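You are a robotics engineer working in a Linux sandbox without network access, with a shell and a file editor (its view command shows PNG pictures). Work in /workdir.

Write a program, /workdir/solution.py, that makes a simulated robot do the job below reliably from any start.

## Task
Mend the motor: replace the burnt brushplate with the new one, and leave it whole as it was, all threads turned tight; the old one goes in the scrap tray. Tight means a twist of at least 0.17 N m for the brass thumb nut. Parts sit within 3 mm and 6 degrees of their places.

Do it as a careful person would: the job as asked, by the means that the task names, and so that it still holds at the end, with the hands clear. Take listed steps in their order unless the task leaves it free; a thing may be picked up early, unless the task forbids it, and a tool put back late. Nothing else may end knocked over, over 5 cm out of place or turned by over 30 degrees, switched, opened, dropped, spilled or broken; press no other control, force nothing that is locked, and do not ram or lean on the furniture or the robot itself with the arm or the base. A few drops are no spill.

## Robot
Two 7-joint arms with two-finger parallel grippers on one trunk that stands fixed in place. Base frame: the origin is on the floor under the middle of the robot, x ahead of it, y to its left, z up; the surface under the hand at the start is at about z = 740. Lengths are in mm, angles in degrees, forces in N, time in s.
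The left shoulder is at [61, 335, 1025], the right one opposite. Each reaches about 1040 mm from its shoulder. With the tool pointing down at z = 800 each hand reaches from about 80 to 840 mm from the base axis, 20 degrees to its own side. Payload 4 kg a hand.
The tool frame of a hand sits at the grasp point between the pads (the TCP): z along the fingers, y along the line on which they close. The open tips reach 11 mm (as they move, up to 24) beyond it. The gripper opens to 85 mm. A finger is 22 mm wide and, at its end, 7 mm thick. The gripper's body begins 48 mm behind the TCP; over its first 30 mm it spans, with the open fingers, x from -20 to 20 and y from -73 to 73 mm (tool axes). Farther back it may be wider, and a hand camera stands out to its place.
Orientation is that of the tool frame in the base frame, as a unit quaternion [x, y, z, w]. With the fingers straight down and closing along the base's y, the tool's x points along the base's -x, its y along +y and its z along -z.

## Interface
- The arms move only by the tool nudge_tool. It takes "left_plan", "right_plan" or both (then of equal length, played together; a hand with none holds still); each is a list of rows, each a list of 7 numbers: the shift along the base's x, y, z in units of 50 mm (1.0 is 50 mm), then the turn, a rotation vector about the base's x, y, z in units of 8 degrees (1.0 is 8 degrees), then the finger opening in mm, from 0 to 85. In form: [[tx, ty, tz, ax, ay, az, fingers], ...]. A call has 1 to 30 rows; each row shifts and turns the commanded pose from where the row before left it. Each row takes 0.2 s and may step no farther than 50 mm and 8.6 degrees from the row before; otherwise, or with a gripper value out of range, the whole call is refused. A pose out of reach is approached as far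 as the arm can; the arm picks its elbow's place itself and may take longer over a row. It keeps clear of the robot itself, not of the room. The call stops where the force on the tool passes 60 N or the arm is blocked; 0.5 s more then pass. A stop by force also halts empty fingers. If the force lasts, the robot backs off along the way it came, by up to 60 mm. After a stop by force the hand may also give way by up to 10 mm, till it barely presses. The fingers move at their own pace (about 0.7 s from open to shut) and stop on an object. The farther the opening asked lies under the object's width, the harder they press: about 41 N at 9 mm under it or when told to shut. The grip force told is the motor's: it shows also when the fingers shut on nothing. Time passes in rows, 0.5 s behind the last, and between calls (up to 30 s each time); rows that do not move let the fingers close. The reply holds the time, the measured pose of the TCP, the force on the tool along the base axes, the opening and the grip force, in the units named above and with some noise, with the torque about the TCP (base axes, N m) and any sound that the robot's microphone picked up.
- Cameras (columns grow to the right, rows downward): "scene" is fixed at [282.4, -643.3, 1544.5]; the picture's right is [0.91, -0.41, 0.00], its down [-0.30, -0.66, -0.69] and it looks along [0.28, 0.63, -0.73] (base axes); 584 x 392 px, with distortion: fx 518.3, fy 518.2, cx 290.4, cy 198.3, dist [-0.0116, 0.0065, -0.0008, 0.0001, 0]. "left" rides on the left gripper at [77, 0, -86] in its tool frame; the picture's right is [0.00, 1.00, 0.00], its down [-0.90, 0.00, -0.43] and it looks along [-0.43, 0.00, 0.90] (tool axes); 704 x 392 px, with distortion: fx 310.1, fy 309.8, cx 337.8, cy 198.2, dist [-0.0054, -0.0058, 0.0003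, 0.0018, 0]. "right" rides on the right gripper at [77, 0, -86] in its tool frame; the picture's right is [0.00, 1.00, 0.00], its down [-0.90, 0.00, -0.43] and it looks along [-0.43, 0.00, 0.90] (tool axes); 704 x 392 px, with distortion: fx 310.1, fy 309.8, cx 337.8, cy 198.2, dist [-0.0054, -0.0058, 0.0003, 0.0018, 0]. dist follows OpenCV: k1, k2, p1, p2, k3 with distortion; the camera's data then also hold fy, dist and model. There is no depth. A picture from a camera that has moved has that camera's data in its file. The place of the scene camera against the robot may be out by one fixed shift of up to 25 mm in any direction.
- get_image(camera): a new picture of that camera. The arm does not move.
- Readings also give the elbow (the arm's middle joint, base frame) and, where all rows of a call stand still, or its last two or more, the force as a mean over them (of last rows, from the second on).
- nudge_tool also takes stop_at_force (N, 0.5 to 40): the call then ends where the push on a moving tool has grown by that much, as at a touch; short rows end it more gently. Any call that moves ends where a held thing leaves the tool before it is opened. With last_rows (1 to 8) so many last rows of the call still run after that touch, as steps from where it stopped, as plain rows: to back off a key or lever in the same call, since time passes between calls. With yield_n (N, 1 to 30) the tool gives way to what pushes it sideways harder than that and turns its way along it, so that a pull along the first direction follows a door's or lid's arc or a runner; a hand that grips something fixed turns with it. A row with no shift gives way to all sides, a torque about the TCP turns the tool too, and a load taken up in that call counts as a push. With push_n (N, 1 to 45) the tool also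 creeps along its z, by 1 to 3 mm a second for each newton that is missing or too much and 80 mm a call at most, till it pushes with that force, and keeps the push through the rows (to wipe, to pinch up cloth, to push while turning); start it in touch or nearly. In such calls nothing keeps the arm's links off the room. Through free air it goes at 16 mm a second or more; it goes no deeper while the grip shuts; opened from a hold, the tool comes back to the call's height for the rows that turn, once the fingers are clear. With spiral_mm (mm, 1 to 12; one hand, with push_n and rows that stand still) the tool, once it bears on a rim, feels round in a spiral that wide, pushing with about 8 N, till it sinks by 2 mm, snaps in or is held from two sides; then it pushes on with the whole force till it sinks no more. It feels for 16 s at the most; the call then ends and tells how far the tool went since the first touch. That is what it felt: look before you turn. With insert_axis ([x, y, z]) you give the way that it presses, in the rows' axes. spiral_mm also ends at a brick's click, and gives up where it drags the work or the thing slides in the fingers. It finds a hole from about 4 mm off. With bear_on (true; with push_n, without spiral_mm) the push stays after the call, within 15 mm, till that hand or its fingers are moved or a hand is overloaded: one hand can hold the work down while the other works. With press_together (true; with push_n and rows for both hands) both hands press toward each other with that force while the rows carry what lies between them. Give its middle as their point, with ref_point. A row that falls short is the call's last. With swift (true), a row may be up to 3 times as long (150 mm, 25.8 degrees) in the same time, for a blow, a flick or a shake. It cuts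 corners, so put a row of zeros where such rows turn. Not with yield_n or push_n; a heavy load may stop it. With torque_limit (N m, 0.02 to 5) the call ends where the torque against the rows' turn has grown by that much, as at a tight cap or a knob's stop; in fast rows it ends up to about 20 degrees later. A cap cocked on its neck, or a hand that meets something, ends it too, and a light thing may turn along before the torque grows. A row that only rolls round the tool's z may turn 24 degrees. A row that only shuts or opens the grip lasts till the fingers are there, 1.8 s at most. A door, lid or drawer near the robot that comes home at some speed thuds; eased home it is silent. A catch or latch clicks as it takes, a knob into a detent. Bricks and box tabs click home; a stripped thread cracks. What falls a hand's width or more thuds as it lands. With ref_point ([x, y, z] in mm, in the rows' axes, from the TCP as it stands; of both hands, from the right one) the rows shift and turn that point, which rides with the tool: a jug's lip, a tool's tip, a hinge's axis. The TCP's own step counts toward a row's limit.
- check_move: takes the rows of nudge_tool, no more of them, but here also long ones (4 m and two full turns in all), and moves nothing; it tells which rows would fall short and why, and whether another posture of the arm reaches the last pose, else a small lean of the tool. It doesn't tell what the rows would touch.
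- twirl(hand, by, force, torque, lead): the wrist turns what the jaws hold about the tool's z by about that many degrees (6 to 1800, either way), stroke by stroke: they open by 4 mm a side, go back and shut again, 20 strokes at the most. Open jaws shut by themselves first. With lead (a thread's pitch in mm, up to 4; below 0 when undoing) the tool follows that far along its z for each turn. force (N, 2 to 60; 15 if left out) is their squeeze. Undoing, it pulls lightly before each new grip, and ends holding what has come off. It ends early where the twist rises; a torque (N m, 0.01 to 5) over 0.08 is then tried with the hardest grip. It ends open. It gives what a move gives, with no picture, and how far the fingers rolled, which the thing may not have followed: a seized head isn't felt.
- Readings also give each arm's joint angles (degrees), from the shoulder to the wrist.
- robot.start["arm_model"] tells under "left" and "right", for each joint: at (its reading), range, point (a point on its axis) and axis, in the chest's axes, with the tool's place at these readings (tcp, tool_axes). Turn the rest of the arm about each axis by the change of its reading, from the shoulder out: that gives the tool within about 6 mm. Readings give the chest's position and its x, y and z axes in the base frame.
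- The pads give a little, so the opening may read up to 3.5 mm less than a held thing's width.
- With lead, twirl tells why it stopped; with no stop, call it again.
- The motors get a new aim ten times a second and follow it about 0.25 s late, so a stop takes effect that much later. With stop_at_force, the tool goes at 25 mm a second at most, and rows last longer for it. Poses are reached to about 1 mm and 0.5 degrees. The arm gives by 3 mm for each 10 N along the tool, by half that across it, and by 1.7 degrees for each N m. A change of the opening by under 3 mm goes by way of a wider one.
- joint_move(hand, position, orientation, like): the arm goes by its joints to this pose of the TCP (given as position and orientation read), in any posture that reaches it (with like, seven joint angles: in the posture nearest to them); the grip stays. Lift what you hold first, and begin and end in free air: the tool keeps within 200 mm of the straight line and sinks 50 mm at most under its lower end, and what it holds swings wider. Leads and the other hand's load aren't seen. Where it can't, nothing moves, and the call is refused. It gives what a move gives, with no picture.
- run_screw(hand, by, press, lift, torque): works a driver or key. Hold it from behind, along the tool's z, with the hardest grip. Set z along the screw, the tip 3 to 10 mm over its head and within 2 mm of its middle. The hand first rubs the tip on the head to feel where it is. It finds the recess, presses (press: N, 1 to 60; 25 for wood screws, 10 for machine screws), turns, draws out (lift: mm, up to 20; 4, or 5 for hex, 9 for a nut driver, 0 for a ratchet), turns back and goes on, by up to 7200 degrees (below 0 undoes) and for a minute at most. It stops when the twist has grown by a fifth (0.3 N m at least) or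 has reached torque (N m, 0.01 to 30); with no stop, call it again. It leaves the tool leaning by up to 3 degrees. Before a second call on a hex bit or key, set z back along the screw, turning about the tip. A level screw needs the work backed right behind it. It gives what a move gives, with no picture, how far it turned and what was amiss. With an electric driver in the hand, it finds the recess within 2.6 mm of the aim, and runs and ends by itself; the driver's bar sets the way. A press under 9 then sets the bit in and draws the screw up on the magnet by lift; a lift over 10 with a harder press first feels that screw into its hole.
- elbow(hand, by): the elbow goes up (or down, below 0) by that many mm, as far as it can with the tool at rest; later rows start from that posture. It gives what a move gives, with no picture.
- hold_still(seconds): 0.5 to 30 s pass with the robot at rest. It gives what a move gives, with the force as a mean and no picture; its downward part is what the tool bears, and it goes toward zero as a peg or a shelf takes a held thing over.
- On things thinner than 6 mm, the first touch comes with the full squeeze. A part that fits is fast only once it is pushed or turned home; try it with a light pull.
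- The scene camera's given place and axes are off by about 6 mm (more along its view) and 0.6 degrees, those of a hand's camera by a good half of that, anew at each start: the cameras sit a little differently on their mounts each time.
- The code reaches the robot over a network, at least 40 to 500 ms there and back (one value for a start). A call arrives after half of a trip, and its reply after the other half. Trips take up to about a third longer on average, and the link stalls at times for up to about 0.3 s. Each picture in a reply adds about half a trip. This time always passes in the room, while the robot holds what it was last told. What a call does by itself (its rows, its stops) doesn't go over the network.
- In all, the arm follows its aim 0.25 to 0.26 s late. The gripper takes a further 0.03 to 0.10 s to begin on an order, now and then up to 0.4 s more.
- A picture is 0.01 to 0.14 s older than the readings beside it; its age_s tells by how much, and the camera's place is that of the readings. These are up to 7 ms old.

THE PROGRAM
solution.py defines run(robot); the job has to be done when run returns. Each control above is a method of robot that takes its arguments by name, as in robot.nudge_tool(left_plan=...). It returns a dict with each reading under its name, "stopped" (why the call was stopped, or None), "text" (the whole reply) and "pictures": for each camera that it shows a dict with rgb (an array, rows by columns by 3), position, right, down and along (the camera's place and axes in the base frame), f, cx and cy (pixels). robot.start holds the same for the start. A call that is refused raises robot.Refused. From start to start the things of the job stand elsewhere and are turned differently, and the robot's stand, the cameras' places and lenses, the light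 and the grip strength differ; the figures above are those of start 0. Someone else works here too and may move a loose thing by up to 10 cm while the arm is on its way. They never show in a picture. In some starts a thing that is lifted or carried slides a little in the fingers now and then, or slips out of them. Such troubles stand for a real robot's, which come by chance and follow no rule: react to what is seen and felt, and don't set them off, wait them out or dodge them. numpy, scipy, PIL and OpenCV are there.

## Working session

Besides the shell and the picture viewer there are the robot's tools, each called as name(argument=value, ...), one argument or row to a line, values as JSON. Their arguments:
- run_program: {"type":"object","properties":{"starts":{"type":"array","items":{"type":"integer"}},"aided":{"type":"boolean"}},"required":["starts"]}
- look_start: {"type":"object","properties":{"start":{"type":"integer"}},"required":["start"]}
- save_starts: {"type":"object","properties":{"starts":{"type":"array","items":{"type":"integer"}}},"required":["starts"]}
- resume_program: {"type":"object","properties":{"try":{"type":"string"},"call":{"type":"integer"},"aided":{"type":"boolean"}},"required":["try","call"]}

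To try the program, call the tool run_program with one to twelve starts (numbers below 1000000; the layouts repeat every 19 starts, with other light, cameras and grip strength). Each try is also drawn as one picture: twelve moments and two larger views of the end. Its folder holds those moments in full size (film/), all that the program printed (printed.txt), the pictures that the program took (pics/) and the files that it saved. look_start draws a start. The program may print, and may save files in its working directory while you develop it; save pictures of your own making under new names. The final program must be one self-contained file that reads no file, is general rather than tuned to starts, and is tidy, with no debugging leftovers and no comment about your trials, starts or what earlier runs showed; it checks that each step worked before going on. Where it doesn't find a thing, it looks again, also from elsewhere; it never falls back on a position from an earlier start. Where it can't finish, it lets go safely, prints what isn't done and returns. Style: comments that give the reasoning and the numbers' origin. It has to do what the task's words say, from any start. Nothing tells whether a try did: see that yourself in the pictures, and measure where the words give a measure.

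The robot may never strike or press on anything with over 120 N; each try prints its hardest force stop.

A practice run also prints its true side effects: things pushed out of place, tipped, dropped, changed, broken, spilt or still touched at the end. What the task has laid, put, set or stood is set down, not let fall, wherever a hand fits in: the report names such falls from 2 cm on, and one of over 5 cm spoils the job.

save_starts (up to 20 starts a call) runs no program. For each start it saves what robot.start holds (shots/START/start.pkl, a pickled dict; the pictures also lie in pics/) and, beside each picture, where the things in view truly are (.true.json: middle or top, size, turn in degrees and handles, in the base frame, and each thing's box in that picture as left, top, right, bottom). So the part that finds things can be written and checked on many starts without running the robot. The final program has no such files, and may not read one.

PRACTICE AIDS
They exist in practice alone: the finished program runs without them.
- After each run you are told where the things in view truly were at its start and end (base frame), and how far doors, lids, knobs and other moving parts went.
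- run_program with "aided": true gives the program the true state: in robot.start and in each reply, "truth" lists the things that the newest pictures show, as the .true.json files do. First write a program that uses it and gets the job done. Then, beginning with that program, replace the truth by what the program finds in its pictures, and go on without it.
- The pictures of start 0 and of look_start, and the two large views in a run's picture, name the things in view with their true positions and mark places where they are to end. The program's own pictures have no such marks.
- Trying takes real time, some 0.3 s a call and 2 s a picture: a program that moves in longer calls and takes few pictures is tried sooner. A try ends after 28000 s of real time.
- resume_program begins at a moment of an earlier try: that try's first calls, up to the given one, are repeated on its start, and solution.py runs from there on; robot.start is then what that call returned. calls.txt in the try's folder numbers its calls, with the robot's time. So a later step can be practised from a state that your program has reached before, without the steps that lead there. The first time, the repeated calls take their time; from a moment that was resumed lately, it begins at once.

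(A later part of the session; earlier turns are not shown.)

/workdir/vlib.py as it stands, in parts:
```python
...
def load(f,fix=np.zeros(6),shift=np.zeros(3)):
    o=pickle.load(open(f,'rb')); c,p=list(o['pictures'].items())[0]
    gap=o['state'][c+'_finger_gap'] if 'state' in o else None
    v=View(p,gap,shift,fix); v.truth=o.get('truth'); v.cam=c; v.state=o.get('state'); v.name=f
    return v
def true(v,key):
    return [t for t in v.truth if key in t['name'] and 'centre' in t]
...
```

```bash
cd /workdir && cat src/dev.py src/exp5.py src/exp7.py; cat lg.sh lg2.sh vlib.py; ls runs | tail -30
```

```text
# ======================= practice harness (not part of the final program)
import pickle, sys, functools, traceback
np.set_printoptions(suppress=True, precision=1, linewidth=200)
LOG = open('log.txt', 'w', buffering=1)
DEV = dict(job=None, n=0, calls=0, t=0, truth=None, depth=0, last=None)
def log(*a): print(f"[{DEV['calls']:3} {DEV['t']:6.1f}]", ' ' * DEV['depth'], *a, file=LOG)
KEY = {'nut': 13, 'cover': 19.5, 'disc': 5, 'new': 7.5, 'burnt': 7.5}
def truth_of(part, pose):
    key = [k for k in KEY if k in part.name][0]
    c = [t for t in DEV['truth'] or [] if key in t['name'] and 'centre' in t]
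    if not c or pose is None: return f'{part.name}: est {None if pose is None else pose.origin} {pose and round(pose.yaw, 1)} {pose and round(pose.tilt, 1)} truth {[(t["centre"], t["yaw"], t["tilt"]) for t in c]}'
    mid = pose(up(KEY[key])); t = min(c, key=lambda t: np.linalg.norm(mid - t['centre']))
    return f"{part.name}: err {mid - t['centre']} yaw {0 if key in ('nut',) else wrap(pose.yaw - t['yaw'] - 90):.1f} tilt {pose.tilt:.1f} | true {t['centre']} {t['yaw']} {t['tilt']}"
class Spy:
    def __init__(s, robot): s.r = robot; s.start = robot.start; s.Refused = robot.Refused; s.state = robot.start
    def __getattr__(s, name):
        def call(**k):
            DEV['calls'] += 1
            o = getattr(s.r, name)(**k)
            job = DEV['job']
            if name == 'get_image':
                arm = [a for a in job.arms if a.name == k['camera']]
                DEV['truth'] = o.get('truth'); DEV['n'] += 1
                p = dict(o['pictures'][k['camera']]); p['png'] = cv2.imencode('.png', p.pop('rgb'))[1]
                fr = [f.name for f in traceback.extract_stack() if f.name not in ('look', 'call', 'wrapped', '<lambda>', '<genexpr>')]
                pickle.dump(dict(pictures={k['camera']: p}, truth=o.get('truth'), state={a: b for a, b in arm[0].reply.items() if a not in ('pictures', 'truth', 'arm_model')},
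                                 fix=arm[0].mount_fix, shift=np.mean(arm[0].shifts, 0), table=job.table, motor=job.motor and (job.motor.origin, job.motor.yaw),
                                 tray=job.tray and (job.tray.origin, job.tray.yaw),
                                 parts=[(q.name, q.pose and (q.pose.origin, q.pose.turn.as_quat()), q.held and (q.held.origin, q.held.turn.as_quat())) for q in job.parts]),
                            open(f"p{DEV['calls']:03}_{fr[-1]}.pkl", 'wb'))
                log('picture', fr[-1])
            elif name != 'check_move':
                DEV['t'] = o['time']; h = 'left' if 'left_plan' in k or k.get('hand') == 'left' else 'right'
                arm = job.arms[h == 'right']
                if name == 'joint_move': log(o['text'].replace(chr(10), ' | ')[:600])
                goal = arm.aim + 50 * np.array(k[h + '_plan'])[:, :3].sum(0) if h + '_plan' in k else arm.aim
                e = angles_of(Rotation.from_quat(o[h + '_orientation']))
                extra = [l for l in o['text'].split('\n') if not l.startswith(('left_', 'right_', 'chest', 'time', 'left joints', 'right joints'))]
                log(name[:5], h[0], len(k.get(h + '_plan', [])), {a: b for a, b in k.items() if 'plan' not in a} or '', np.array(o[h + '_position']), 'd', np.array(o[h + '_position']) - goal, e, 'F', o[h + '_wrist_force'], 'T', o[h + '_ft_torque'], 'gap', o[h + '_finger_gap'], o[h + '_grip_force'], 'J7', np.round(o[h + '_joint angles'][3:]), *[x.split('; the comm')[0] for x in extra])
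            return o
        return call
def trace(name, after=None):
    f = getattr(Job, name)
    @functools.wraps(f)
    def wrapped(self, *a, **k):
        part = [x for x in a if isinstance(x, Part)]
        log('>', name, *[x.name for x in part]); DEV['depth'] += 1
        try:
            r = f(self, *a, **k)
        except Exception as t:
            if DEV['last'] is not t: log('TROUBLE', t if isinstance(t, Trouble) else traceback.format_exc())
            DEV['last'] = t
            raise
        finally:
            DEV['depth'] -= 1
        if after: log('<', name, after(self, a, part[0] if part else None, r))
        return r
    setattr(Job, name, wrapped)
for n in 'grip lift take set_down thread undo screw_on run_down tighten free_hand let_go release scrap install remove note_way_round find_missing stand_back'.split(): trace(n)
trace('survey', lambda j, a, p, r: truth_of(p, r))
for n in ('take_aslant','stand_up','rescue','turn_over'):
    if hasattr(Job, n): trace(n)
trace('find_motor', lambda j, a, p, r: (j.motor.origin, j.motor.yaw))
trace('measure_motor', lambda j, a, p, r: (np.round(j.motor.origin, 2).tolist(), round(j.motor.yaw, 2), np.round(j.worker.mount_fix, 2).tolist(), j.worker.name))
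trace('calibrate_on', lambda j, a, p, r: (np.round(a[0].mount_fix, 2).tolist(), truth_of(p, p.pose)))
trace('list_parts', lambda j, a, p, r: (j.new.pose.origin, j.new.lost, j.tray and j.tray.origin))
for n in ('confirm', 'hunt'): trace(n, lambda j, a, p, r: truth_of(p, p.pose))
trace('measure_hold', lambda j, a, p, r: f"held {p.held.origin} {angles_of(p.held.turn)} " + truth_of(p, a[0].carried(p)))
trace('feel_height', lambda j, a, p, r: round(r - a[1][2], 2))
trace('lean_over', lambda j, a, p, r: (a[1:], r, round(j.cramp(j.nuts[0], a[1], a[2:]), 1)))
trace('check_tray', lambda j, a, p, r: (j.tray.origin, [t.get('top') for t in DEV['truth'] or [] if 'tray' in t['name']]))
def audit(job):
    """With the aid: how much farther each nut turns under the hardest twist."""
    def yaw(nut):
        job.worker.look()
        t = min((t for t in DEV['truth'] if 'nut' in t['name']), key=lambda t: flat_distance(t['centre'], nut.home.origin))
        return t['yaw']
    for nut in job.nuts:
        if not nut.is_home(): continue
        job.grip_on_stud(nut, sum(job.stroke_ends(nut)) / 2 + 60)
        a = yaw(nut); job.worker.twirl(90, 1.0); b = yaw(nut)
        job.release(job.worker, nut, nut.home)
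        print('AUDIT', nut.name, 'turned on by', wrap(a - b))
    job.stand_back(job.worker)
def run(robot):
    job = DEV['job'] = Job(Spy(robot)); job.run()
    print('calls', DEV['calls'], 'pictures', DEV['n'], 'time', DEV['t'])
    if robot.start.get('truth') and job.worker:
        try: audit(job)
        except Exception as e: print('audit failed', e)


def run(robot):
    """Practice only: lets each part go on its way once or twice, to exercise the recovery."""
    job = DEV['job'] = Job(Spy(robot))
    rng = np.random.default_rng(int(abs(robot.start['left_position'][1]) * 10) + 1)
    done = {}
    plain = Job.travel
    def travel(self, arm, point, yaw, opening=None):
        part = arm.load
        caller = sys._getframe(1).f_code.co_name
        if part and caller in ('set_down', 'thread', 'check_tray') and DEV['step'] not in ('',) and done.get(DEV['step'], 0) < (2 if 'tray' in DEV['step'] else 1) and (caller != 'check_tray' or rng.random() < 0.3):
            done[DEV['step']] = done.get(DEV['step'], 0) + 1
            self.rise(arm)
            poses = arm.line(arm.within_reach(at_height(point, max(point[2], self.table + TRAVEL))), yaw)
            poses = poses + poses[-1:] * 2
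            k = int(rng.integers(0, len(poses) - 1))
            poses = [(p, a, o if i < k else part.opening) for i, (p, a, o) in enumerate(poses)]
            arm.play(poses)
            log('DROPPED', part.name, 'near', poses[min(k + 1, len(poses) - 1)][0], 'motor', self.motor.origin, 'tray', self.tray.origin)
            raise Trouble(f'test drop at {np.round(poses[min(k + 1, len(poses) - 1)][0] - self.motor.origin)}')
        return plain(self, arm, point, yaw, opening)
    Job.travel = travel
    steps = Job.steps
    def named(self):
        for name, step in steps(self):
            DEV['step'] = name
            yield name, step
    Job.steps = named
    job.run()
    print('calls', DEV['calls'], 'pictures', DEV['n'], 'time', DEV['t'])


def run(robot):
    """Practice only: lets the flat parts go near or on the motor, and leaves the rest to the recovery."""
    job = DEV['job'] = Job(Spy(robot))
    rng = np.random.default_rng(int(abs(robot.start['left_position'][1]) * 10) + SEED)
    job.find_motor(); job.measure_motor(); job.find_missing()
    arm = job.worker
    def retry(name, step, n=4):
        return job.attempt(name, step) or any(job.attempt(name, job.free_hand, job.find_missing, step) for _ in range(n))
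    for nut in job.nuts:
        if not retry('nut', lambda: job.remove(nut)): return
    def truth(part):
        key = [k for k in KEY if k in part.name][0]
        c = [t for t in DEV['truth'] or [] if key in t['name'] and 'centre' in t]
        return c[0] if c else None
    for part in (job.cover, job.disc, job.old, job.new):
        if part is job.old: job.note_way_round()
        for number in range(DROPS + 1):
            if not retry('fetch ' + part.name, lambda: job.fetch(arm, part), 2):
                print('NOT FETCHED', part.name); return
            if number == DROPS:
                retry('park', lambda: job.park(arm, part)); break
            far = arm.within_reach(job.motor(up(TRAVEL)) + 170 * heading(rng.uniform(110, 250)))
            mode = rng.choice(['out', 'in', 'still'])
            if mode == 'still':
                off = rng.uniform(1, 12) if rng.random() < 0.6 else rng.uniform(12, 60)
                job.travel(arm, job.motor(up(TRAVEL)) + off * heading(rng.uniform(90, 270)), arm.yaw)
                poses, k = arm.line() * 4, round(off)
                arm.play([(p, a, part.opening) for p, a, o in poses])
            else:
                ends = [job.motor(up(TRAVEL)), far][::1 if mode == 'out' else -1]
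                job.travel(arm, ends[0], arm.yaw)
                poses = arm.line(ends[1]); poses += poses[-1:] * 3
                k = int(rng.integers(0, 2)) if ends[1] is far else int(rng.integers(1, 5))
                arm.play([(p, a, o if i < k else part.opening) for i, (p, a, o) in enumerate(poses)])
            part.held = arm.load = None
            part.pose, part.lost, part.fell = Pose(arm.aim), True, True
            n = DEV['calls']
            t = None
            for dx, dy in ((-60, 0), (-60, 170), (-60, -170), (-200, 0)):
                point = arm.within_reach(job.motor.origin + [dx, dy, 235])
                job.travel(arm, point, arm.easy_yaw(point), 85.0); job.look(arm)
                t = truth(part)
                if t: break
            if not t or t['centre'][2] < 700: print('REST', part.name, 'gone'); part.lost = False; part.pose = Pose([0, 0, 0]); break
            log('DROPPED', part.name, t['centre'], t['tilt'])
            ok = any(job.attempt('recover', job.free_hand, job.find_missing) for _ in range(3))
            print('REST', part.name, 'call', n, mode, k, np.array(t['centre']) - job.motor.origin, 'tilt', t['tilt'], 'RECOVERED' if ok else 'LOST', DEV['calls'] - n)
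            if not ok:
                if job.over_motor(t['centre']): return
                job.attempt('free', job.free_hand)
                part.lost = False; part.pose = Pose(at_height(t['centre'], job.table)); break
SEED, DROPS = 1, 2
#!/bin/bash
# lg.sh RUN FROM TO : compact log between call numbers
awk -v a=$2 -v b=$3 '{n=$0; sub(/^\[ */,"",n); n=n+0; if (n>=a && n<=b) print}' runs/$1/log.txt | sed -E 's/stopped in row/STOP/; s/\((right|left) hand\): the force on the tool changed by as much as was asked//; s/ J7 \[[^]]*\]//; s/\{.stop_at_force.: ([0-9.]+)\}/f\1/; s/ +/ /g' | { if [ "$4" = T ]; then cat; else sed -E 's/ T \[[^]]*\]//'; fi; } | cut -c1-${5:-230}
#!/bin/bash
# lg2.sh RUN PATTERN N : the N lines before the first match
grep -m${4:-1} -B$3 "$2" runs/$1/log.txt | sed -E 's/stopped in row/STOP/; s/\((right|left) hand\): the force on the tool changed by as much as was asked//; s/\{.stop_at_force.: ([0-9.]+)\}/f\1/; s/ T \[[^]]*\]//; s/ +/ /g' | cut -c1-260
import pickle,glob,sys
exec(''.join(open('src/'+f+'.py').read() for f in ('head','arm','vision','parts')))
np.set_printoptions(suppress=True,precision=2,linewidth=160)
def load(f,fix=np.zeros(6),shift=np.zeros(3)):
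    o=pickle.load(open(f,'rb')); c,p=list(o['pictures'].items())[0]
    gap=o['state'][c+'_finger_gap'] if 'state' in o else None
    v=View(p,gap,shift,fix); v.truth=o.get('truth'); v.cam=c; v.state=o.get('state'); v.name=f
    return v
def true(v,key):
    return [t for t in v.truth if key in t['name'] and 'centre' in t]
def draw(v,items,sc=3,box=None,mask=True):
    im=cv2.resize(np.ascontiguousarray(v.picture['rgb'][...,::-1]),None,fx=sc,fy=sc,interpolation=cv2.INTER_CUBIC)
    if mask:
        cs,_=cv2.findContours(cv2.resize(v.usable,None,fx=sc,fy=sc,interpolation=0),cv2.RETR_LIST,cv2.CHAIN_APPROX_SIMPLE); cv2.drawContours(im,cs,-1,(255,128,0),1)
    allp=[]
    for sh,po in items:
        pts,px,n=v.outline(sh,po)
        if not len(px): continue
        off,w=v.snap(px,n,2); allp.append(px)
        for q,o,ww in zip(px,off,w):
            cv2.circle(im,tuple(np.round((q+.5)*sc-.5).astype(int)),1,(0,255,0) if abs(o)<1 and ww>.2 else (0,0,255),-1)
    if box:
        c=(np.vstack(allp).mean(0) if allp else np.array([352,196]))*sc
        im=cv2.getRectSubPix(im,(box,box),tuple(map(float,np.round(c))))
    cv2.putText(im,getattr(v,'name','')[-26:],(4,14),0,.45,(0,255,255),1)
    return im
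def sheet(ims,cols,out='v/a.png'):
    ims=list(ims)
    while len(ims)%cols: ims.append(ims[0]*0)
    cv2.imwrite(out,np.vstack([np.hstack(ims[k:k+cols]) for k in range(0,len(ims),cols)]))

def shift_of(files):
    d=[]
    for f in files:
        o=pickle.load(open(f,'rb')); c,p=list(o['pictures'].items())[0]
        d.append(np.array(o['state'][c+'_position'])-tool_by_camera(p).origin)
    return np.mean(d,0)
def circle_fit(items,x,y,r,z,shape,reach=2.5,fixz=False,name='',sel=None):
    """items: (view,pose); fits radius and height of one circle"""
    a=np.linspace(0,2*np.pi,120,endpoint=False); u=np.c_[np.cos(a),np.sin(a),0*a]; t=np.c_[-np.sin(a),np.cos(a),0*a]
    P=lambda r,z:u*r+[x,y,z]
    for it in range(4):
        M=[]
        for v,po in items:
            px=v.project(po(P(r,z))); al=v.project(po(P(r,z)+.1*t))-px; n=al[:,::-1]*[1,-1]/np.hypot(*al.T)[:,None]
            ok=v.shows(px[None])[0]&~shape.hides(P(r,z),po.inverse()(v.eye),-1.0)
            if ok.sum()<3: continue
            off,w=v.snap(px[ok],n[ok],reach); M.append((v,po,ok,px[ok]+off[:,None]*n[ok],n[ok],w))
        f=lambda q:np.concatenate([((v.project(po(P(q[0],q[1])[ok]))-tg)*n).sum(1)*w for v,po,ok,tg,n,w in M]+[[(q[1]-z)*(1000 if fixz else .1)]])
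        o=least_squares(f,[r,z],loss='cauchy',f_scale=.5); r,z=o.x
    w=np.concatenate([m[5] for m in M])
    print(f'{name} r {r:.2f} z {z:.2f} med|res| {np.median(np.abs(o.fun[:-1][w>.3])):.2f} clear {np.mean(w>.3):.2f} n {len(w)}')

def dload(f):
    """dev-harness pickle"""
    o=pickle.load(open(f,'rb')); c,p=list(o['pictures'].items())[0]
    p=dict(p); p['rgb']=cv2.imdecode(p['png'],1)
    v=View(p,o['state'][c+'_finger_gap'],o['shift'],o['fix']); v.truth=o.get('truth'); v.cam=c; v.state=o['state']; v.name=f; v.o=o
    v.motor=o['motor'] and Pose(o['motor'][0],yaw=o['motor'][1]); v.table=o['table']
    return v
030_start100
030_start101
030_start102
030_start103
030_start92
030_start93
030_start94
030_start95
030_start96
030_start97
030_start98
030_start99
031_start103
031_start21
031_start25
031_start34
031_start37
031_start49
031_start51
031_start55
031_start57
031_start59
031_start63
031_start88
032_start0
032_start1
032_start3
032_start5
032_start6
032_start8
```

```bash
cd /workdir && python3 - <<'E'
import json,glob,numpy as np
for s in range(19):
    T={}
    for f in glob.glob(f'shots/{s}/**/*.true.json',recursive=True):
        d=json.load(open(f))
        d=d if isinstance(d,list) else d.get('things',d)
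        for t in d: T[t['name']]=t.get('centre') or t.get('top') or t.get('middle')
    print(s,{k[:14]:[round(x) for x in v[:2]] for k,v in T.items() if v and any(w in k for w in('tray','new','cover','leaf'))})
E
grep -h "< measure_motor" runs/030_*/log.txt | cut -c1-150; ls runs/032_start0 | head; cat runs/032_*/printed.txt | cut -c1-160
```

```text
0 {'new brushplate': [519, 130], 'motor end cove': [635, -50], 'scrap tray': [656, -320]}
1 {'new brushplate': [534, 190], 'motor end cove': [585, 0], 'scrap tray': [563, -226]}
2 {'new brushplate': [591, 251], 'motor end cove': [635, 50], 'scrap tray': [624, -188]}
3 {'new brushplate': [430, 82], 'motor end cove': [585, -50], 'scrap tray': [513, -309]}
4 {'new brushplate': [607, 261], 'motor end cove': [635, 100], 'scrap tray': [719, -152]}
5 {'new brushplate': [534, 171], 'motor end cove': [635, -50], 'scrap tray': [649, -314]}
6 {'new brushplate': [527, 149], 'motor end cove': [585, 0], 'scrap tray': [551, -255]}
7 {'new brushplate': [683, 158], 'motor end cove': [585, -50], 'scrap tray': [517, -299]}
8 {'new brushplate': [537, 55], 'motor end cove': [685, -50], 'scrap tray': [664, -315]}
9 {'new brushplate': [692, 136], 'motor end cove': [635, 0], 'scrap tray': [638, -198]}
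10 {'new brushplate': [616, 258], 'motor end cove': [535, 100], 'scrap tray': [589, -69]}
11 {'new brushplate': [509, 250], 'motor end cove': [535, 0], 'scrap tray': [617, -192]}
12 {'new brushplate': [541, 184], 'motor end cove': [585, -50], 'scrap tray': [499, -209]}
13 {'new brushplate': [425, 50], 'motor end cove': [585, 0], 'scrap tray': [635, -210]}
14 {'new brushplate': [441, 114], 'motor end cove': [535, -50], 'scrap tray': [608, -300], 'motor leaflet': [757, 49]}
15 {'new brushplate': [425, 198], 'motor end cove': [535, 50], 'scrap tray': [683, -179], 'motor leaflet': [745, 138]}
16 {'new brushplate': [541, 167], 'motor end cove': [685, -50], 'scrap tray': [658, -313]}
17 {'new brushplate': [658, 203], 'motor end cove': [585, 0], 'scrap tray': [551, -255]}
18 {'new brushplate': [563, 96], 'motor end cove': [585, -50], 'scrap tray': [620, -313]}
calls.txt
film
film.png
log.txt
p003_find_motor.pkl
p005_measure_motor.pkl
p007_measure_motor.pkl
p009_measure_motor.pkl
p011_measure_motor.pkl
p013_measure_motor.pkl
recover: right arm stopped in row 11 (right hand): the held thing left the tool
REST cover call 109 out 1 [ 36.2 191.7  19.1] tilt 180 RECOVERED 61
REST cover call 184 in 4 [-19.8  -0.3  97.1] tilt 28 RECOVERED 32
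recover: the hand cannot get at the insulating disc
recover: the hand cannot get at the insulating disc
recover: the hand cannot get at the insulating disc
REST insulating disc call 250 still 2 [123.2 -47.3   5.1] tilt 180 LOST 39
REST burnt brushplate call 303 in 2 [-313.8 -143.3    7.1] tilt 0 RECOVERED 53
fetch burnt brushplate: the burnt brushplate has slipped out of the fingers
fetch burnt brushplate: right arm stopped in row 15 (right hand): the arm was blocked (hand on the other arm)
fetch burnt brushplate: right arm meets something at [440. 230. 982.]
NOT FETCHED burnt brushplate
REST cover call 110 still 8 [ -7.9  -1.3 104.9] tilt 16 RECOVERED 39
REST cover call 162 out 0 [-19.9  -0.3  96.9] tilt 28 RECOVERED 52
REST insulating disc call 248 in 3 [-147.9   68.7    4.9] tilt 180 RECOVERED 79
REST insulating disc call 341 out 0 [-24.9 133.7   6.9] tilt 4 RECOVERED 32
recover: the burnt brushplate was not found
recover: the burnt brushplate was not found
recover: the burnt brushplate was not found
REST burnt brushplate call 408 out 0 [-74.9   3.7  41.9] tilt 62 LOST 188
REST new brushplate call 609 out 1 [ -53.9 -126.3    6.9] tilt 180 RECOVERED 51
REST new brushplate call 674 out 0 [-76.9  58.7  16.9] tilt 12 RECOVERED 32
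REST cover call 112 out 0 [-20.   -0.3  96. ] tilt 28 RECOVERED 41
recover: the cover was not found
recover: the cover was not found
recover: the cover was not found
REST cover call 166 in 2 [-54.  -57.3  52. ] tilt 56 LOST 135
recover: there is no room for the hand at the insulating disc
REST insulating disc call 314 still 46 [   2.  -155.3    5. ] tilt 180 RECOVERED 73
REST insulating disc call 401 in 2 [-164.   -54.3    5. ] tilt 180 RECOVERED 85
fetch burnt brushplate: the fingers met something on the way to the burnt brushplate
fetch burnt brushplate: the fingers met something on the way to the burnt brushplate
fetch burnt brushplate: the fingers met something on the way to the burnt brushplate
NOT FETCHED burnt brushplate
REST cover call 110 in 1 [-98.7 -78.3  25.1] tilt 6 RECOVERED 41
REST cover call 162 in 2 [-167.7  -22.3   19.1] tilt 180 RECOVERED 83
REST insulating disc call 279 still 6 [-138.7   -9.3    5.1] tilt 0 RECOVERED 19
REST insulating disc call 312 in 4 [-149.7  -29.3    5.1] tilt 180 RECOVERED 77
recover: right arm does not reach [591.  68. 925.]
recover: right arm does not reach [591.  68. 925.]
recover: right arm does not reach [591.  69. 925.]
REST burnt brushplate call 425 in 2 [-76.7 106.7  15.1] tilt 165 LOST 68
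REST new brushplate call 510 still 11 [-97.7  15.7   7.1] tilt 0 RECOVERED 39
REST new brushplate call 560 in 1 [-101.7  -14.3    7.1] tilt 0 RECOVERED 39
REST cover call 111 in 4 [ 1.  -0.2 91. ] tilt 0 RECOVERED 12
REST cover call 137 out 1 [ -24.  -165.2   23. ] tilt 169 RECOVERED 52
recover: left arm stopped in row 15 (left hand): the held thing left the tool
recover: right arm meets something at [383. 300. 930.]
recover: right arm stopped in row 3 (left hand): the arm was blocked (hand on the other arm)
REST insulating disc call 224 out 0 [-107.   -47.2    5. ] tilt 180 LOST 55
REST burnt brushplate call 296 in 1 [-99.  -19.2   7. ] tilt 0 RECOVERED 40
recover: right arm does not reach [571.  38. 963.]
recover: right arm does not reach [572.  38. 963.]
recover: right arm does not reach [572.  38. 963.]
REST burnt brushplate call 347 still 45 [ 3.  48.8 81. ] tilt 25 LOST 80
nut: the right nut has slipped out of the fingers
recover: right arm does not reach [719. -49. 962.]
recover: right arm does not reach [719. -49. 962.]
recover: right arm does not reach [719. -49. 963.]
REST cover call 109 in 4 [ 21.1  -0.4 100.2] tilt 18 LOST 63grep: runs/030_*/log.txt: No such file or directory
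```

View /workdir/start0/pics/000_scene.png

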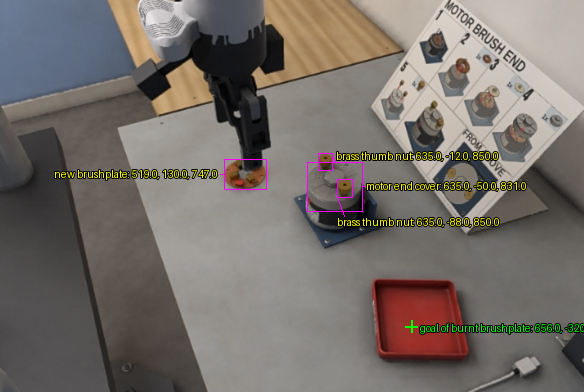

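```bash
cd /workdir && ./lg2.sh 032_start3 "met something on the way to the burnt" 32; echo ------; ./lg2.sh 032_start0 "hand on the other arm" 40
```

```text
[504 1336.9] nudge r 6 [549.6 92.6 910.1] d [-0.1 -0.4 0.1] [-136.1 0.4 -0. ] F [0.1, 0.4, 0.2] gap 19.8 40.3 J7 [45. 27. 83. -9.]
[504 1336.9] > set_down insulating disc
[505 1341.2] nudge r 18 [523.8 168.8 910.4] d [-1.2 -1.5 0.4] [-1.1 0.2 0.1] F [0.9, -0.4, 0.2] gap 19.8 40.6 J7 [ 31. 44. 93. 119.]
[505 1341.2] > measure_hold insulating disc
[506 1341.2] picture measure_hold
[506 1341.2] < measure_hold held [-0.2 -0.1 27.7] [88.9 -0. 0.4] insulating disc: err [ 0.1 -0.3 -0.3] yaw -106.1 tilt 0.2 | true [524.0, 169.0, 888.0] -74.0 0
[507 1343.1] nudge r 5 [523.8 169.6 813.6] d [-0.8 -0.8 -0.1] [-1.3 0.6 0.1] F [-0.6, 0.2, -0.8] gap 19.8 40.7 J7 [ 41. 47. 81. 114.]
[508 1345.4] nudge r 9 f4.0 [523.9 170.3 771.1] d [-0.7 -0.1 -0.6] [-1.3 0.6 0. ] F [0.2, -0.5, 0.2] gap 19.8 40.8 J7 [ 43. 48. 76. 113.]
[509 1347.4] nudge r 12 f2.5 [523.8 170.2 767.6] d [-0.8 -0.2 7.9] [-1.3 0.6 0. ] F [-0.4, -0.3, 0.1] gap 19.8 41.0 J7 [ 43. 48. 76. 113.] STOP 6 
[509 1347.4] > release insulating disc
[510 1348.4] nudge r 1 [523.7 170.2 767.5] d [-0.5 -0.1 -0.1] [-1.3 0.6 0. ] F [-0.1, 0.1, 0.6] gap 36.4 0.1 J7 [ 43. 48. 76. 113.]
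[511 1349.2] nudge r 1 [523.8 170.2 767.6] d [-0.4 -0.1 -0. ] [-1.3 0.6 0. ] F [0.1, 0.3, 0.6] gap 36.4 0.0 J7 [ 43. 48. 76. 113.]
[512 1350.3] nudge r 3 [523.8 170.2 779.6] d [-0.2 -0.1 -0. ] [-1.3 0.6 0.1] F [-0.3, -0.4, 0.1] gap 36.4 0.0 J7 [ 43. 48. 77. 113.]
[513 1351.3] nudge r 2 [522.8 169.9 804.4] d [-1.2 -0.4 -0.2] [-1.1 0.5 -0.1] F [-0.2, 0.0, 0.5] gap 85.1 0.1 J7 [ 41. 47. 80. 114.]
[513 1351.3] > confirm insulating disc
[514 1351.3] picture confirm
[514 1351.3] < confirm insulating disc: err [0.1 0.1 0. ] yaw -105.0 tilt 0.0 | true [524.0, 170.0, 745.0] -74.0 0
[514 1351.3] > note_way_round
[515 1353.4] nudge r 5 [523.2 169.6 909.5] d [-0.8 -0.7 -0.5] [-1.1 0.1 0. ] F [0.2, 0.5, -0.1] gap 85.1 0.1 J7 [ 30. 44. 93. 119.]
[516 1355.5] nudge r 7 [585.7 -51.7 909. ] d [ 0.7 -2. -1. ] [-46. 0.1 0.3] F [0.5, 0.3, 0.3] gap 85.1 0.1 J7 [63. 36. 77. 84.]
[517 1356.5] nudge r 2 [585.7 -51.3 879.8] d [ 0.7 -1.6 -0.4] [-45.9 0.2 0.2] F [0.6, 0.2, -0.7] gap 85.1 0.0 J7 [66. 37. 73. 83.]
[517 1356.5] > confirm burnt brushplate
[518 1356.5] picture confirm
[518 1356.5] < confirm burnt brushplate: err [-1. -0.7 0.5] yaw 0.1 tilt 0.0 | true [586.0, -49.0, 822.0] -90.0 0
[518 1356.5] > take burnt brushplate
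[518 1356.5] > confirm burnt brushplate
[519 1356.5] picture confirm
[519 1356.5] < confirm burnt brushplate: err [-1. -0.7 0.5] yaw 0.1 tilt 0.0 | true [586.0, -49.0, 822.0] -90.0 0
[519 1356.5] > grip burnt brushplate
[520 1358.0] nudge r 3 [585.3 -50.9 847.3] d [ 0.3 -1.2 -1.3] [-45.9 0.1 0.2] F [-0.7, -0.4, -0.3] gap 80.4 0.1 J7 [68. 39. 70. 82.]
[521 1358.9] nudge r 2 [585.4 -50.9 847.7] d [ 0.4 -1.1 -0.8] [-45.9 0.2 0.2] F [0.0, 1.1, -0.6] gap 80.4 0.0 J7 [68. 39. 70. 82.]
[522 1360.5] nudge r 4 f6.0 [586. -50.4 842.6] d [ 1. -0.7 6.4] [-45.9 0.2 0.1] F [-0.6, 0.1, 1.1] gap 80.4 0.1 J7 [68. 40. 70. 82.] STOP 4 
[522 1360.5] TROUBLE the fingers met something on the way to the burnt brushplate
------
[385 1129.4] picture lookouts
[386 1132.8] nudge r 7 [421.2 70.8 968.8] d [ 1.4 -9.5 -6.1] [-0.5 -0.3 -1.3] F [-0.7, -17.3, -9.4] gap 81.9 0.1 J7 [ 70. 13. 76. 122.]
[387 1134.1] nudge r 2 [420.5 78.1 976.8] d [ 0.7 -2.2 1.9] [-0.2 -0.1 -0.5] F [1.1, -8.2, 1.0] gap 84.6 0.1 J7 [ 69. 13. 76. 122.]
[388 1135.4] nudge r 2 [421.1 79.7 976.3] d [ 1.3 -0.6 1.4] [0.1 0.1 0.8] F [-0.5, -10.7, 2.9] gap 84.6 0.0 J7 [ 70. 13. 75. 122.]
[389 1135.4] picture lookouts
[390 1139.8] nudge r 11 [ 419.4 -337.7 974.8] d [-0.4 2. -0.1] [-6.7 0.1 0.3] F [0.0, -0.2, 0.4] gap 85.1 0.2 J7 [107. 3. 61. 172.]
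[391 1139.8] picture lookouts
[392 1144.1] nudge r 7 [ 608.5 -179.3 972.9] d [-1.3 0.4 -2. ] [-0.1 -0. 0.2] F [-0.5, -0.2, -0.1] gap 85.1 0.1 J7 [ 64. 10. 77. 158.]
[393 1144.1] picture lookouts
[393 1144.1] > survey burnt brushplate
[394 1148.6] nudge r 4 [634.3 -48.4 961.2] d [-0.5 1.3 -1.2] [0.2 0. 0.1] F [0.4, 0.1, 0.1] gap 85.1 0.0 J7 [ 43. 11. 87. 149.]
[395 1149.9] nudge r 2 [634.8 -48.6 962.8] d [-0. 1.1 0.4] [0.2 0.1 0.2] F [0.2, 0.3, 0.5] gap 85.1 0.1 J7 [ 43. 11. 87. 149.]
[396 1149.9] picture survey
[397 1154.5] nudge r 15 [635.6 -49. 962.6] d [0.8 0.7 0.2] [-110.1 0.1 0.3] F [0.3, 0.1, 0.3] gap 85.1 0.0 J7 [43. -5. 86. 46.]
[398 1154.5] picture survey
[399 1159.0] nudge r 15 [634.5 -48.7 963.3] d [-0.3 1. 0.9] [139.9 0.1 0.3] F [-1.2, 0.7, 1.1] gap 85.1 0.0 J7 [ 42. -21. 89. -57.]
[400 1159.0] picture survey
[400 1159.0] < survey burnt brushplate: est None None None truth [([218.0, -205.0, 7.0], 174.0, 0)]
[401 1181.3] nudge r 28 [602.9 75.9 977.8] d [0.1 0.9 2.9] [ 0.1 -0.1 0.3] F [0.5, 0.6, 0.4] gap 85.1 0.0 J7 [ 18. 6. 101. 142.]
[402 1181.3] picture lookouts
[402 1181.3] > survey burnt brushplate
[403 1187.3] nudge r 4 [621.4 -30.9 924.1] d [ 0.4 1.4 -0.8] [ 0.1 -0.1 0.3] F [-0.4, -0.6, 0.5] gap 85.1 0.0 J7 [ 49. 5. 80. 150.]
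[404 1188.6] nudge r 2 [621.4 -31. 924.3] d [ 0.4 1.3 -0.6] [ 0. -0.1 0.3] F [-0.3, -0.2, 0.6] gap 85.1 0.0 J7 [ 49. 5. 80. 150.]
[405 1188.6] picture survey
[406 1193.2] nudge r 15 [620.9 -31.3 925.8] d [-0.1 1. 0.9] [-110. -0.1 0.1] F [-0.6, 0.5, -0.2] gap 85.1 0.0 J7 [ 50. -12. 80. 48.]
[407 1193.2] picture survey
[408 1197.7] nudge r 15 [621.4 -31.1 925.8] d [0.4 1.2 0.9] [140.2 -0.1 0.3] F [0.0, -0.3, -0.3] gap 85.1 0.0 J7 [ 50. -29. 84. -54.]
[409 1197.7] picture survey
[409 1197.7] < survey burnt brushplate: est None None None truth [([218.0, -205.0, 7.0], 174.0, 0)]
[409 1197.7] > survey burnt brushplate
[410 1221.2] nudge r 28 [634.6 -47.5 963.3] d [-0.2 2.2 0.9] [-0. 0.3 0.3] F [-1.0, 0.2, -0.4] gap 85.1 0.1 J7 [ 43. 3. 86. 152.]
[411 1222.4] nudge r 2 [634.6 -47.5 963.4] d [-0.2 2.2 1. ] [-0.1 0.3 0.3] F [-0.3, -0.5, 0.2] gap 85.1 0.1 J7 [ 43. 3. 86. 152.]
[412 1222.4] picture survey
[413 1227.0] nudge r 15 [635.2 -47.6 963.8] d [0.4 2.1 1.4] [-110. 0. 0.3] F [0.2, -0.3, 0.4] gap 85.1 0.0 J7 [ 43. -12. 87. 50.]
[414 1227.0] picture survey
[415 1231.5] nudge r 15 [634.7 -47.6 963.8] d [-0.1 2.1 1.4] [140. -0. 0.1] F [0.4, -0.5, 0.6] gap 85.1 0.1 J7 [ 43. -28. 90. -54.]
[416 1231.5] picture survey
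[416 1231.5] < survey burnt brushplate: est None None None truth [([218.0, -205.0, 7.0], 174.0, 0)]
[417 1257.9] nudge r 27 [ 609.5 -339.1 976.6] d [-0.3 0.6 1.7] [-6.8 0.1 0.5] F [0.6, -0.9, -0.1] gap 85.1 0.0 J7 [ 69. 5. 75. 171.]
[418 1257.9] picture lookouts
[419 1265.0] nudge r 15 [449.5 209.6 978.8] d [ 29.7 -30.7 3.9] [-2. 0.9 1. ] F [0.7, -0.7, -1.3] gap 85.1 0.0 J7 [ 31. 10. 93. 120.] stops so far: 1 STOP 15 (right hand): the arm was blocked (hand on the other arm)
```

```bash
cd /workdir && ./lg2.sh 032_start6 "held thing left" 45; grep -h "< measure_motor" runs/031_*/log.txt runs/027_*/log.txt | cut -c1-150
```

```text
[229 496.5] > survey insulating disc
[230 500.1] nudge r 4 [477.4 -46.8 924.3] d [-1.6 -0.2 -0.7] [-1.1 0.1 -0.1] F [-0.9, 0.2, 0.2] gap 85.2 0.1 J7 [ 84. 41. 73. 113.]
[231 501.1] nudge r 2 [478.5 -47.1 924.3] d [-0.5 -0.5 -0.7] [-1.3 0.1 -0.1] F [0.5, -0.3, 0.2] gap 85.2 0.1 J7 [ 84. 41. 73. 113.]
[232 501.1] picture survey
[233 504.8] nudge r 15 [478.2 -46.8 924.8] d [-0.8 -0.2 -0.2] [-111.3 0. 0.3] F [0.0, 0.3, -0.5] gap 85.2 0.1 J7 [84. 21. 65. 18.]
[234 504.8] picture survey
[235 508.6] nudge r 15 [478.9 -46.9 924.9] d [-0.1 -0.3 -0.1] [138.7 0.3 -0. ] F [-0.2, -0.2, 0.7] gap 85.2 0.1 J7 [ 85. 3. 63. -77.]
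[236 508.6] picture survey
[236 508.6] < survey insulating disc: err [-0. -0.2 0.3] yaw -154.0 tilt 179.5 | true [478.0, -47.0, 745.0] 8.0 180
[236 508.6] > rescue insulating disc
[237 523.5] nudge r 14 [477.1 -47. 924.7] d [-0.7 0.2 -0.3] [-117.3 0.2 -0.1] F [-0.3, -0.2, 0.6] gap 85.2 0.1 J7 [84. 20. 65. 12.]
[237 523.5] > grip insulating disc
[238 524.4] nudge r 2 [477.4 -46. 924.7] d [-0.4 1.2 -0.3] [-117.3 -0. 0.4] F [-0.1, -0.3, -0.8] gap 78.4 0.0 J7 [84. 20. 65. 12.]
[239 531.0] nudge r 30 f6.0 [477.4 -46. 777.6] d [-0.4 1.2 -1.5] [-117.3 0. 0.3] F [-0.5, -0.6, 0.1] gap 78.4 0.0 J7 [93. 27. 45. 6.]
[240 532.0] nudge r 2 f6.0 [476.9 -46.6 768.1] d [-0.9 0.6 -1.3] [-117.3 -0. 0.4] F [0.8, 1.4, -0.6] gap 78.4 0.1 J7 [94. 27. 43. 6.]
[241 532.9] nudge r 2 [477.7 -46.8 769. ] d [-0.1 0.4 -0.4] [-117.3 0. 0.3] F [-0.9, 0.2, 0.0] gap 78.4 0.1 J7 [94. 27. 44. 6.]
[242 533.9] nudge r 2 [477.8 -46.8 769.1] d [ 0. 0.4 -0.3] [-117.3 -0. 0.4] F [0.5, 1.2, 0.4] gap 78.4 0.0 J7 [94. 27. 44. 6.]
[243 535.1] nudge r 3 f6.0 [477.5 -46.7 760.3] d [-0.3 0.5 -0.8] [-117.3 -0. 0.4] F [0.3, -0.1, 0.1] gap 78.4 0.0 J7 [94. 28. 42. 6.]
[244 536.7] nudge r 1 [477.8 -46.9 760.3] d [ 0.1 0.1 -0.4] [-117.2 -0. 0.4] F [0.2, -0.1, 0.2] gap 61.4 34.8 J7 [94. 28. 42. 6.]
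[245 537.7] nudge r 2 [477.7 -46.9 760.3] d [ 0. 0.1 -0.4] [-117.2 -0. 0.4] F [-0.3, 0.1, 0.1] gap 61.4 34.7 J7 [94. 28. 42. 6.]
[245 537.7] > lift insulating disc
[246 539.0] nudge r 4 f20.0 [477.4 -47.4 773.8] d [-0.3 -0.4 -0.7] [-117.3 -0. 0.4] F [0.0, -0.4, -0.1] gap 61.4 34.9 J7 [94. 27. 44. 6.]
[247 540.8] nudge r 6 [477.6 -47.4 911. ] d [ 0. -0.3 1. ] [-117.2 0.1 0.1] F [-0.7, -0.6, 0.1] gap 61.4 34.7 J7 [86. 21. 63. 12.]
[247 540.8] > turn_over insulating disc insulating disc
[248 543.5] nudge r 10 [ 381.2 -399.5 1069.6] d [ 1.2 0.5 -0.4] [178.7 0.2 -0.1] F [-0.2, -0.8, -0.2] gap 61.4 34.7 J7 [99. 1. 78. 10.]
[249 546.5] nudge r 12 [ 419.5 -150.6 999. ] d [-0.5 -0.6 -1. ] [179.9 1.2 -90.2] F [0.9, -1.2, -0.3] gap 61.4 34.8 J7 [119. -65. 78. 70.]
[250 551.3] nudge l 21 [ 378. 401.1 1068.5] d [-2. 1.1 -1.5] [-179.7 0.1 -0.1] F [0.8, -0.5, -0.6] gap 85.5 0.2 J7 [98. 8. 78. 3.]
[251 555.4] nudge l 18 [419.1 151.1 998.4] d [-0.9 1.1 -1.6] [-180. 45.3 89.6] F [1.3, -0.1, -0.1] gap 85.5 0.2 J7 [118. -41. 49. 2.]
[252 557.0] nudge r 5 [419.3 -0.2 998.8] d [-0.7 -0.2 -1.2] [-180. 1.3 -90.2] F [-0.1, 0.9, 0.3] gap 61.4 34.8 J7 [123. -87. 65. 80.]
[253 558.4] nudge l 4 [418.2 49. 998.8] d [-1.1 0.6 -1.1] [179.5 45.3 90.2] F [0.9, 0.2, 0.9] gap 35.4 0.0 J7 [122. -52. 30. 10.]
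[254 559.1] nudge l 1 f6.0 [418.3 49.3 997.8] d [-1. 0.9 -1.1] [179.6 45.3 90.2] F [0.4, -0.4, 0.6] gap 35.4 0.1 J7 [122. -52. 29. 11.]
[255 560.1] nudge l 2 [419.3 48.8 998.8] d [ 0. 0.4 -0.1] [179.6 45.3 90.1] F [-0.9, -0.6, 0.8] gap 35.4 0.0 J7 [122. -52. 30. 10.]
[256 561.1] nudge l 2 [419.3 48.8 998.7] d [ 0. 0.4 -0.2] [179.6 45.3 90.2] F [-0.1, 0.1, 0.3] gap 35.4 0.1 J7 [122. -52. 30. 10.]
[257 562.4] nudge l 4 f6.0 [419.1 36.6 998.1] d [-0.2 0.3 -0.8] [179.6 45.3 90.1] F [-1.0, 0.0, -0.4] gap 35.4 0.0 J7 [122. -53. 27. 12.]
[258 563.6] nudge l 1 [419.3 37.2 998.7] d [0.1 0.7 0.1] [179.6 45.3 90.2] F [1.3, 1.3, 2.2] gap 19.6 34.9 J7 [122. -53. 27. 12.]
[259 564.6] nudge l 2 [419.3 37.2 998.8] d [0.1 0.7 0.2] [179.6 45.3 90.2] F [1.6, 1.1, 2.9] gap 19.6 34.8 J7 [122. -53. 27. 12.]
[259 564.6] > release insulating disc
[260 565.5] nudge r 1 [419. -0.6 999.2] d [-1. -0.6 -0.7] [180. 1.3 -90. ] F [0.1, 0.2, -0.6] gap 78.8 0.1 J7 [123. -87. 65. 80.]
[261 566.3] nudge r 1 [418.9 -0.6 999. ] d [-1.1 -0.6 -0.9] [-179.8 1.3 -90. ] F [-1.2, 0.1, 0.5] gap 78.8 0.1 J7 [123. -87. 65. 80.]
[262 567.5] nudge r 3 [419.4 -8.6 999.4] d [-0.6 -0.3 -0.5] [180. 1.3 -90. ] F [0.0, -0.1, 0.7] gap 78.8 0.0 J7 [123. -86. 65. 79.]
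[263 568.8] nudge l 4 [419.7 150.3 998.8] d [-0.3 0.3 -1.2] [179.5 45.3 90.3] F [0.2, 0.2, -0.4] gap 19.6 34.3 J7 [118. -42. 49. 3.]
[264 570.4] nudge r 5 [ 420.9 -150.8 1000.4] d [ 0.9 -0.8 0.4] [180. 1.3 -89.8] F [0.0, 0.5, -0.3] gap 78.8 0.1 J7 [118. -65. 78. 70.]
[265 574.6] nudge l 18 [ 379.7 400.3 1070.1] d [-0.3 0.3 0.1] [-180. 0.3 -0.1] F [0.2, 0.2, 0.0] gap 19.6 35.1 J7 [98. 8. 79. 3.]
[266 577.5] nudge r 12 [ 381.1 -399.6 1071. ] d [1.1 0.4 1. ] [178.7 0. -0.1] F [-0.2, 0.6, 0.7] gap 78.8 0.1 J7 [99. 1. 78. 10.]
[266 577.5] > set_down insulating disc
[267 581.1] nudge l 23 [388.2 233.6 974.3] d [ -6.8 113.4 64.3] [73.5 0.3 0. ] F [0.5, 0.5, 0.2] gap 0.0 28.5 J7 [109. 33. 70. 53.] heard: thud STOP 15 (left hand): the held thing left the tool
[ 17   26.9]  < measure_motor ([684.64, -49.58, 740.0], 0.04, [2.92, -0.06, 2.34, 0.25, -0.18, 0.06], 'right')
[ 17   28.4]  < measure_motor ([634.93, 49.96, 740.1], 0.14, [1.62, 1.91, -2.79, -0.16, -0.06, 0.08], 'left')
[ 18   33.5]  < measure_motor ([584.82, 0.2, 739.9], -0.03, [-2.11, 4.12, 4.12, 0.46, -0.25, -0.11], 'right')
[ 18   30.7]  < measure_motor ([535.14, 50.29, 739.8], 0.24, [0.44, 4.21, 7.62, -0.03, 0.11, 0.05], 'right')
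[ 17   26.4]  < measure_motor ([584.91, -49.6, 740.0], -0.01, [0.41, 3.21, -3.51, -0.36, -0.16, -0.04], 'right')
[ 18   32.2]  < measure_motor ([535.01, 0.36, 739.8], 0.05, [1.31, -2.4, 3.05, 0.18, -0.36, -0.09], 'left')
[ 17   28.6]  < measure_motor ([584.79, 0.2, 739.8], 0.24, [1.71, -0.52, 5.03, -0.05, -0.6, -0.2], 'right')
[ 17   30.8]  < measure_motor ([584.63, 0.37, 739.9], 0.36, [-2.44, -0.91, -8.86, 0.09, 0.2, 0.1], 'left')
[ 17   28.4]  < measure_motor ([634.89, -49.59, 740.0], 0.15, [-0.34, 0.5, 0.67, 0.22, -0.24, -0.08], 'right')
[ 17   28.9]  < measure_motor ([634.95, 49.9, 739.9], -0.11, [0.7, 1.56, 1.45, 0.17, 0.14, 0.23], 'left')
[ 18   34.9]  < measure_motor ([584.97, 0.16, 739.9], -0.32, [-3.46, -3.58, 2.86, 0.06, -0.29, -0.21], 'right')
[ 17   25.1]  < measure_motor ([584.82, -49.79, 739.9], -0.14, [1.0, 0.92, -2.46, 0.38, 0.05, 0.2], 'right')
[ 21   34.1]  < measure_motor ([585.04, -49.76, 740.0], 0.02, [-2.08, -1.31, 0.1, 0.08, -0.04, -0.1], 'right')
[ 21   42.6]  < measure_motor ([634.75, 100.13, 739.8], 0.25, [0.11, 1.37, 9.64, 0.02, -0.04, 0.11], 'left')
[ 21   36.6]  < measure_motor ([534.86, 100.03, 739.9], -0.16, [-0.4, -2.86, 4.98, 0.06, -0.2, -0.14], 'left')
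[ 18   37.6]  < measure_motor ([634.85, 100.04, 739.8], 0.05, [2.76, 0.03, 3.51, 0.16, -0.06, 0.22], 'left')
[ 17   29.4]  < measure_motor ([685.06, -49.6, 740.0], 0.16, [5.13, -1.67, 1.75, 0.29, 0.26, 0.21], 'right')
[ 17   25.4]  < measure_motor ([634.92, -0.17, 739.8], 0.06, [-0.86, 2.83, -4.07, -0.07, 0.14, 0.09], 'left')
[ 18   35.3]  < measure_motor ([534.86, 100.06, 739.8], 0.06, [-0.96, -4.3, -3.47, -0.0, -0.31, -0.21], 'left')
[ 17   27.2]  < measure_motor ([534.92, 0.26, 739.9], 0.19, [1.25, -5.01, -2.46, 0.34, 0.26, 0.25], 'left')
[ 17   25.0]  < measure_motor ([584.88, -49.7, 740.2], -0.27, [1.48, 0.65, -2.73, 0.51, 0.17, 0.06], 'right')
[ 17   27.0]  < measure_motor ([584.86, 0.16, 739.9], -0.07, [1.03, 3.44, 1.54, 0.09, 0.28, 0.13], 'right')
[ 17   24.2]  < measure_motor ([534.84, -49.84, 740.2], 0.32, [-0.02, 1.59, -4.58, -0.09, -0.25, -0.2], 'right')
[ 18   31.2]  < measure_motor ([534.86, 49.94, 739.8], 0.23, [-0.91, 0.56, 0.61, -0.33, 0.06, -0.02], 'right')
```

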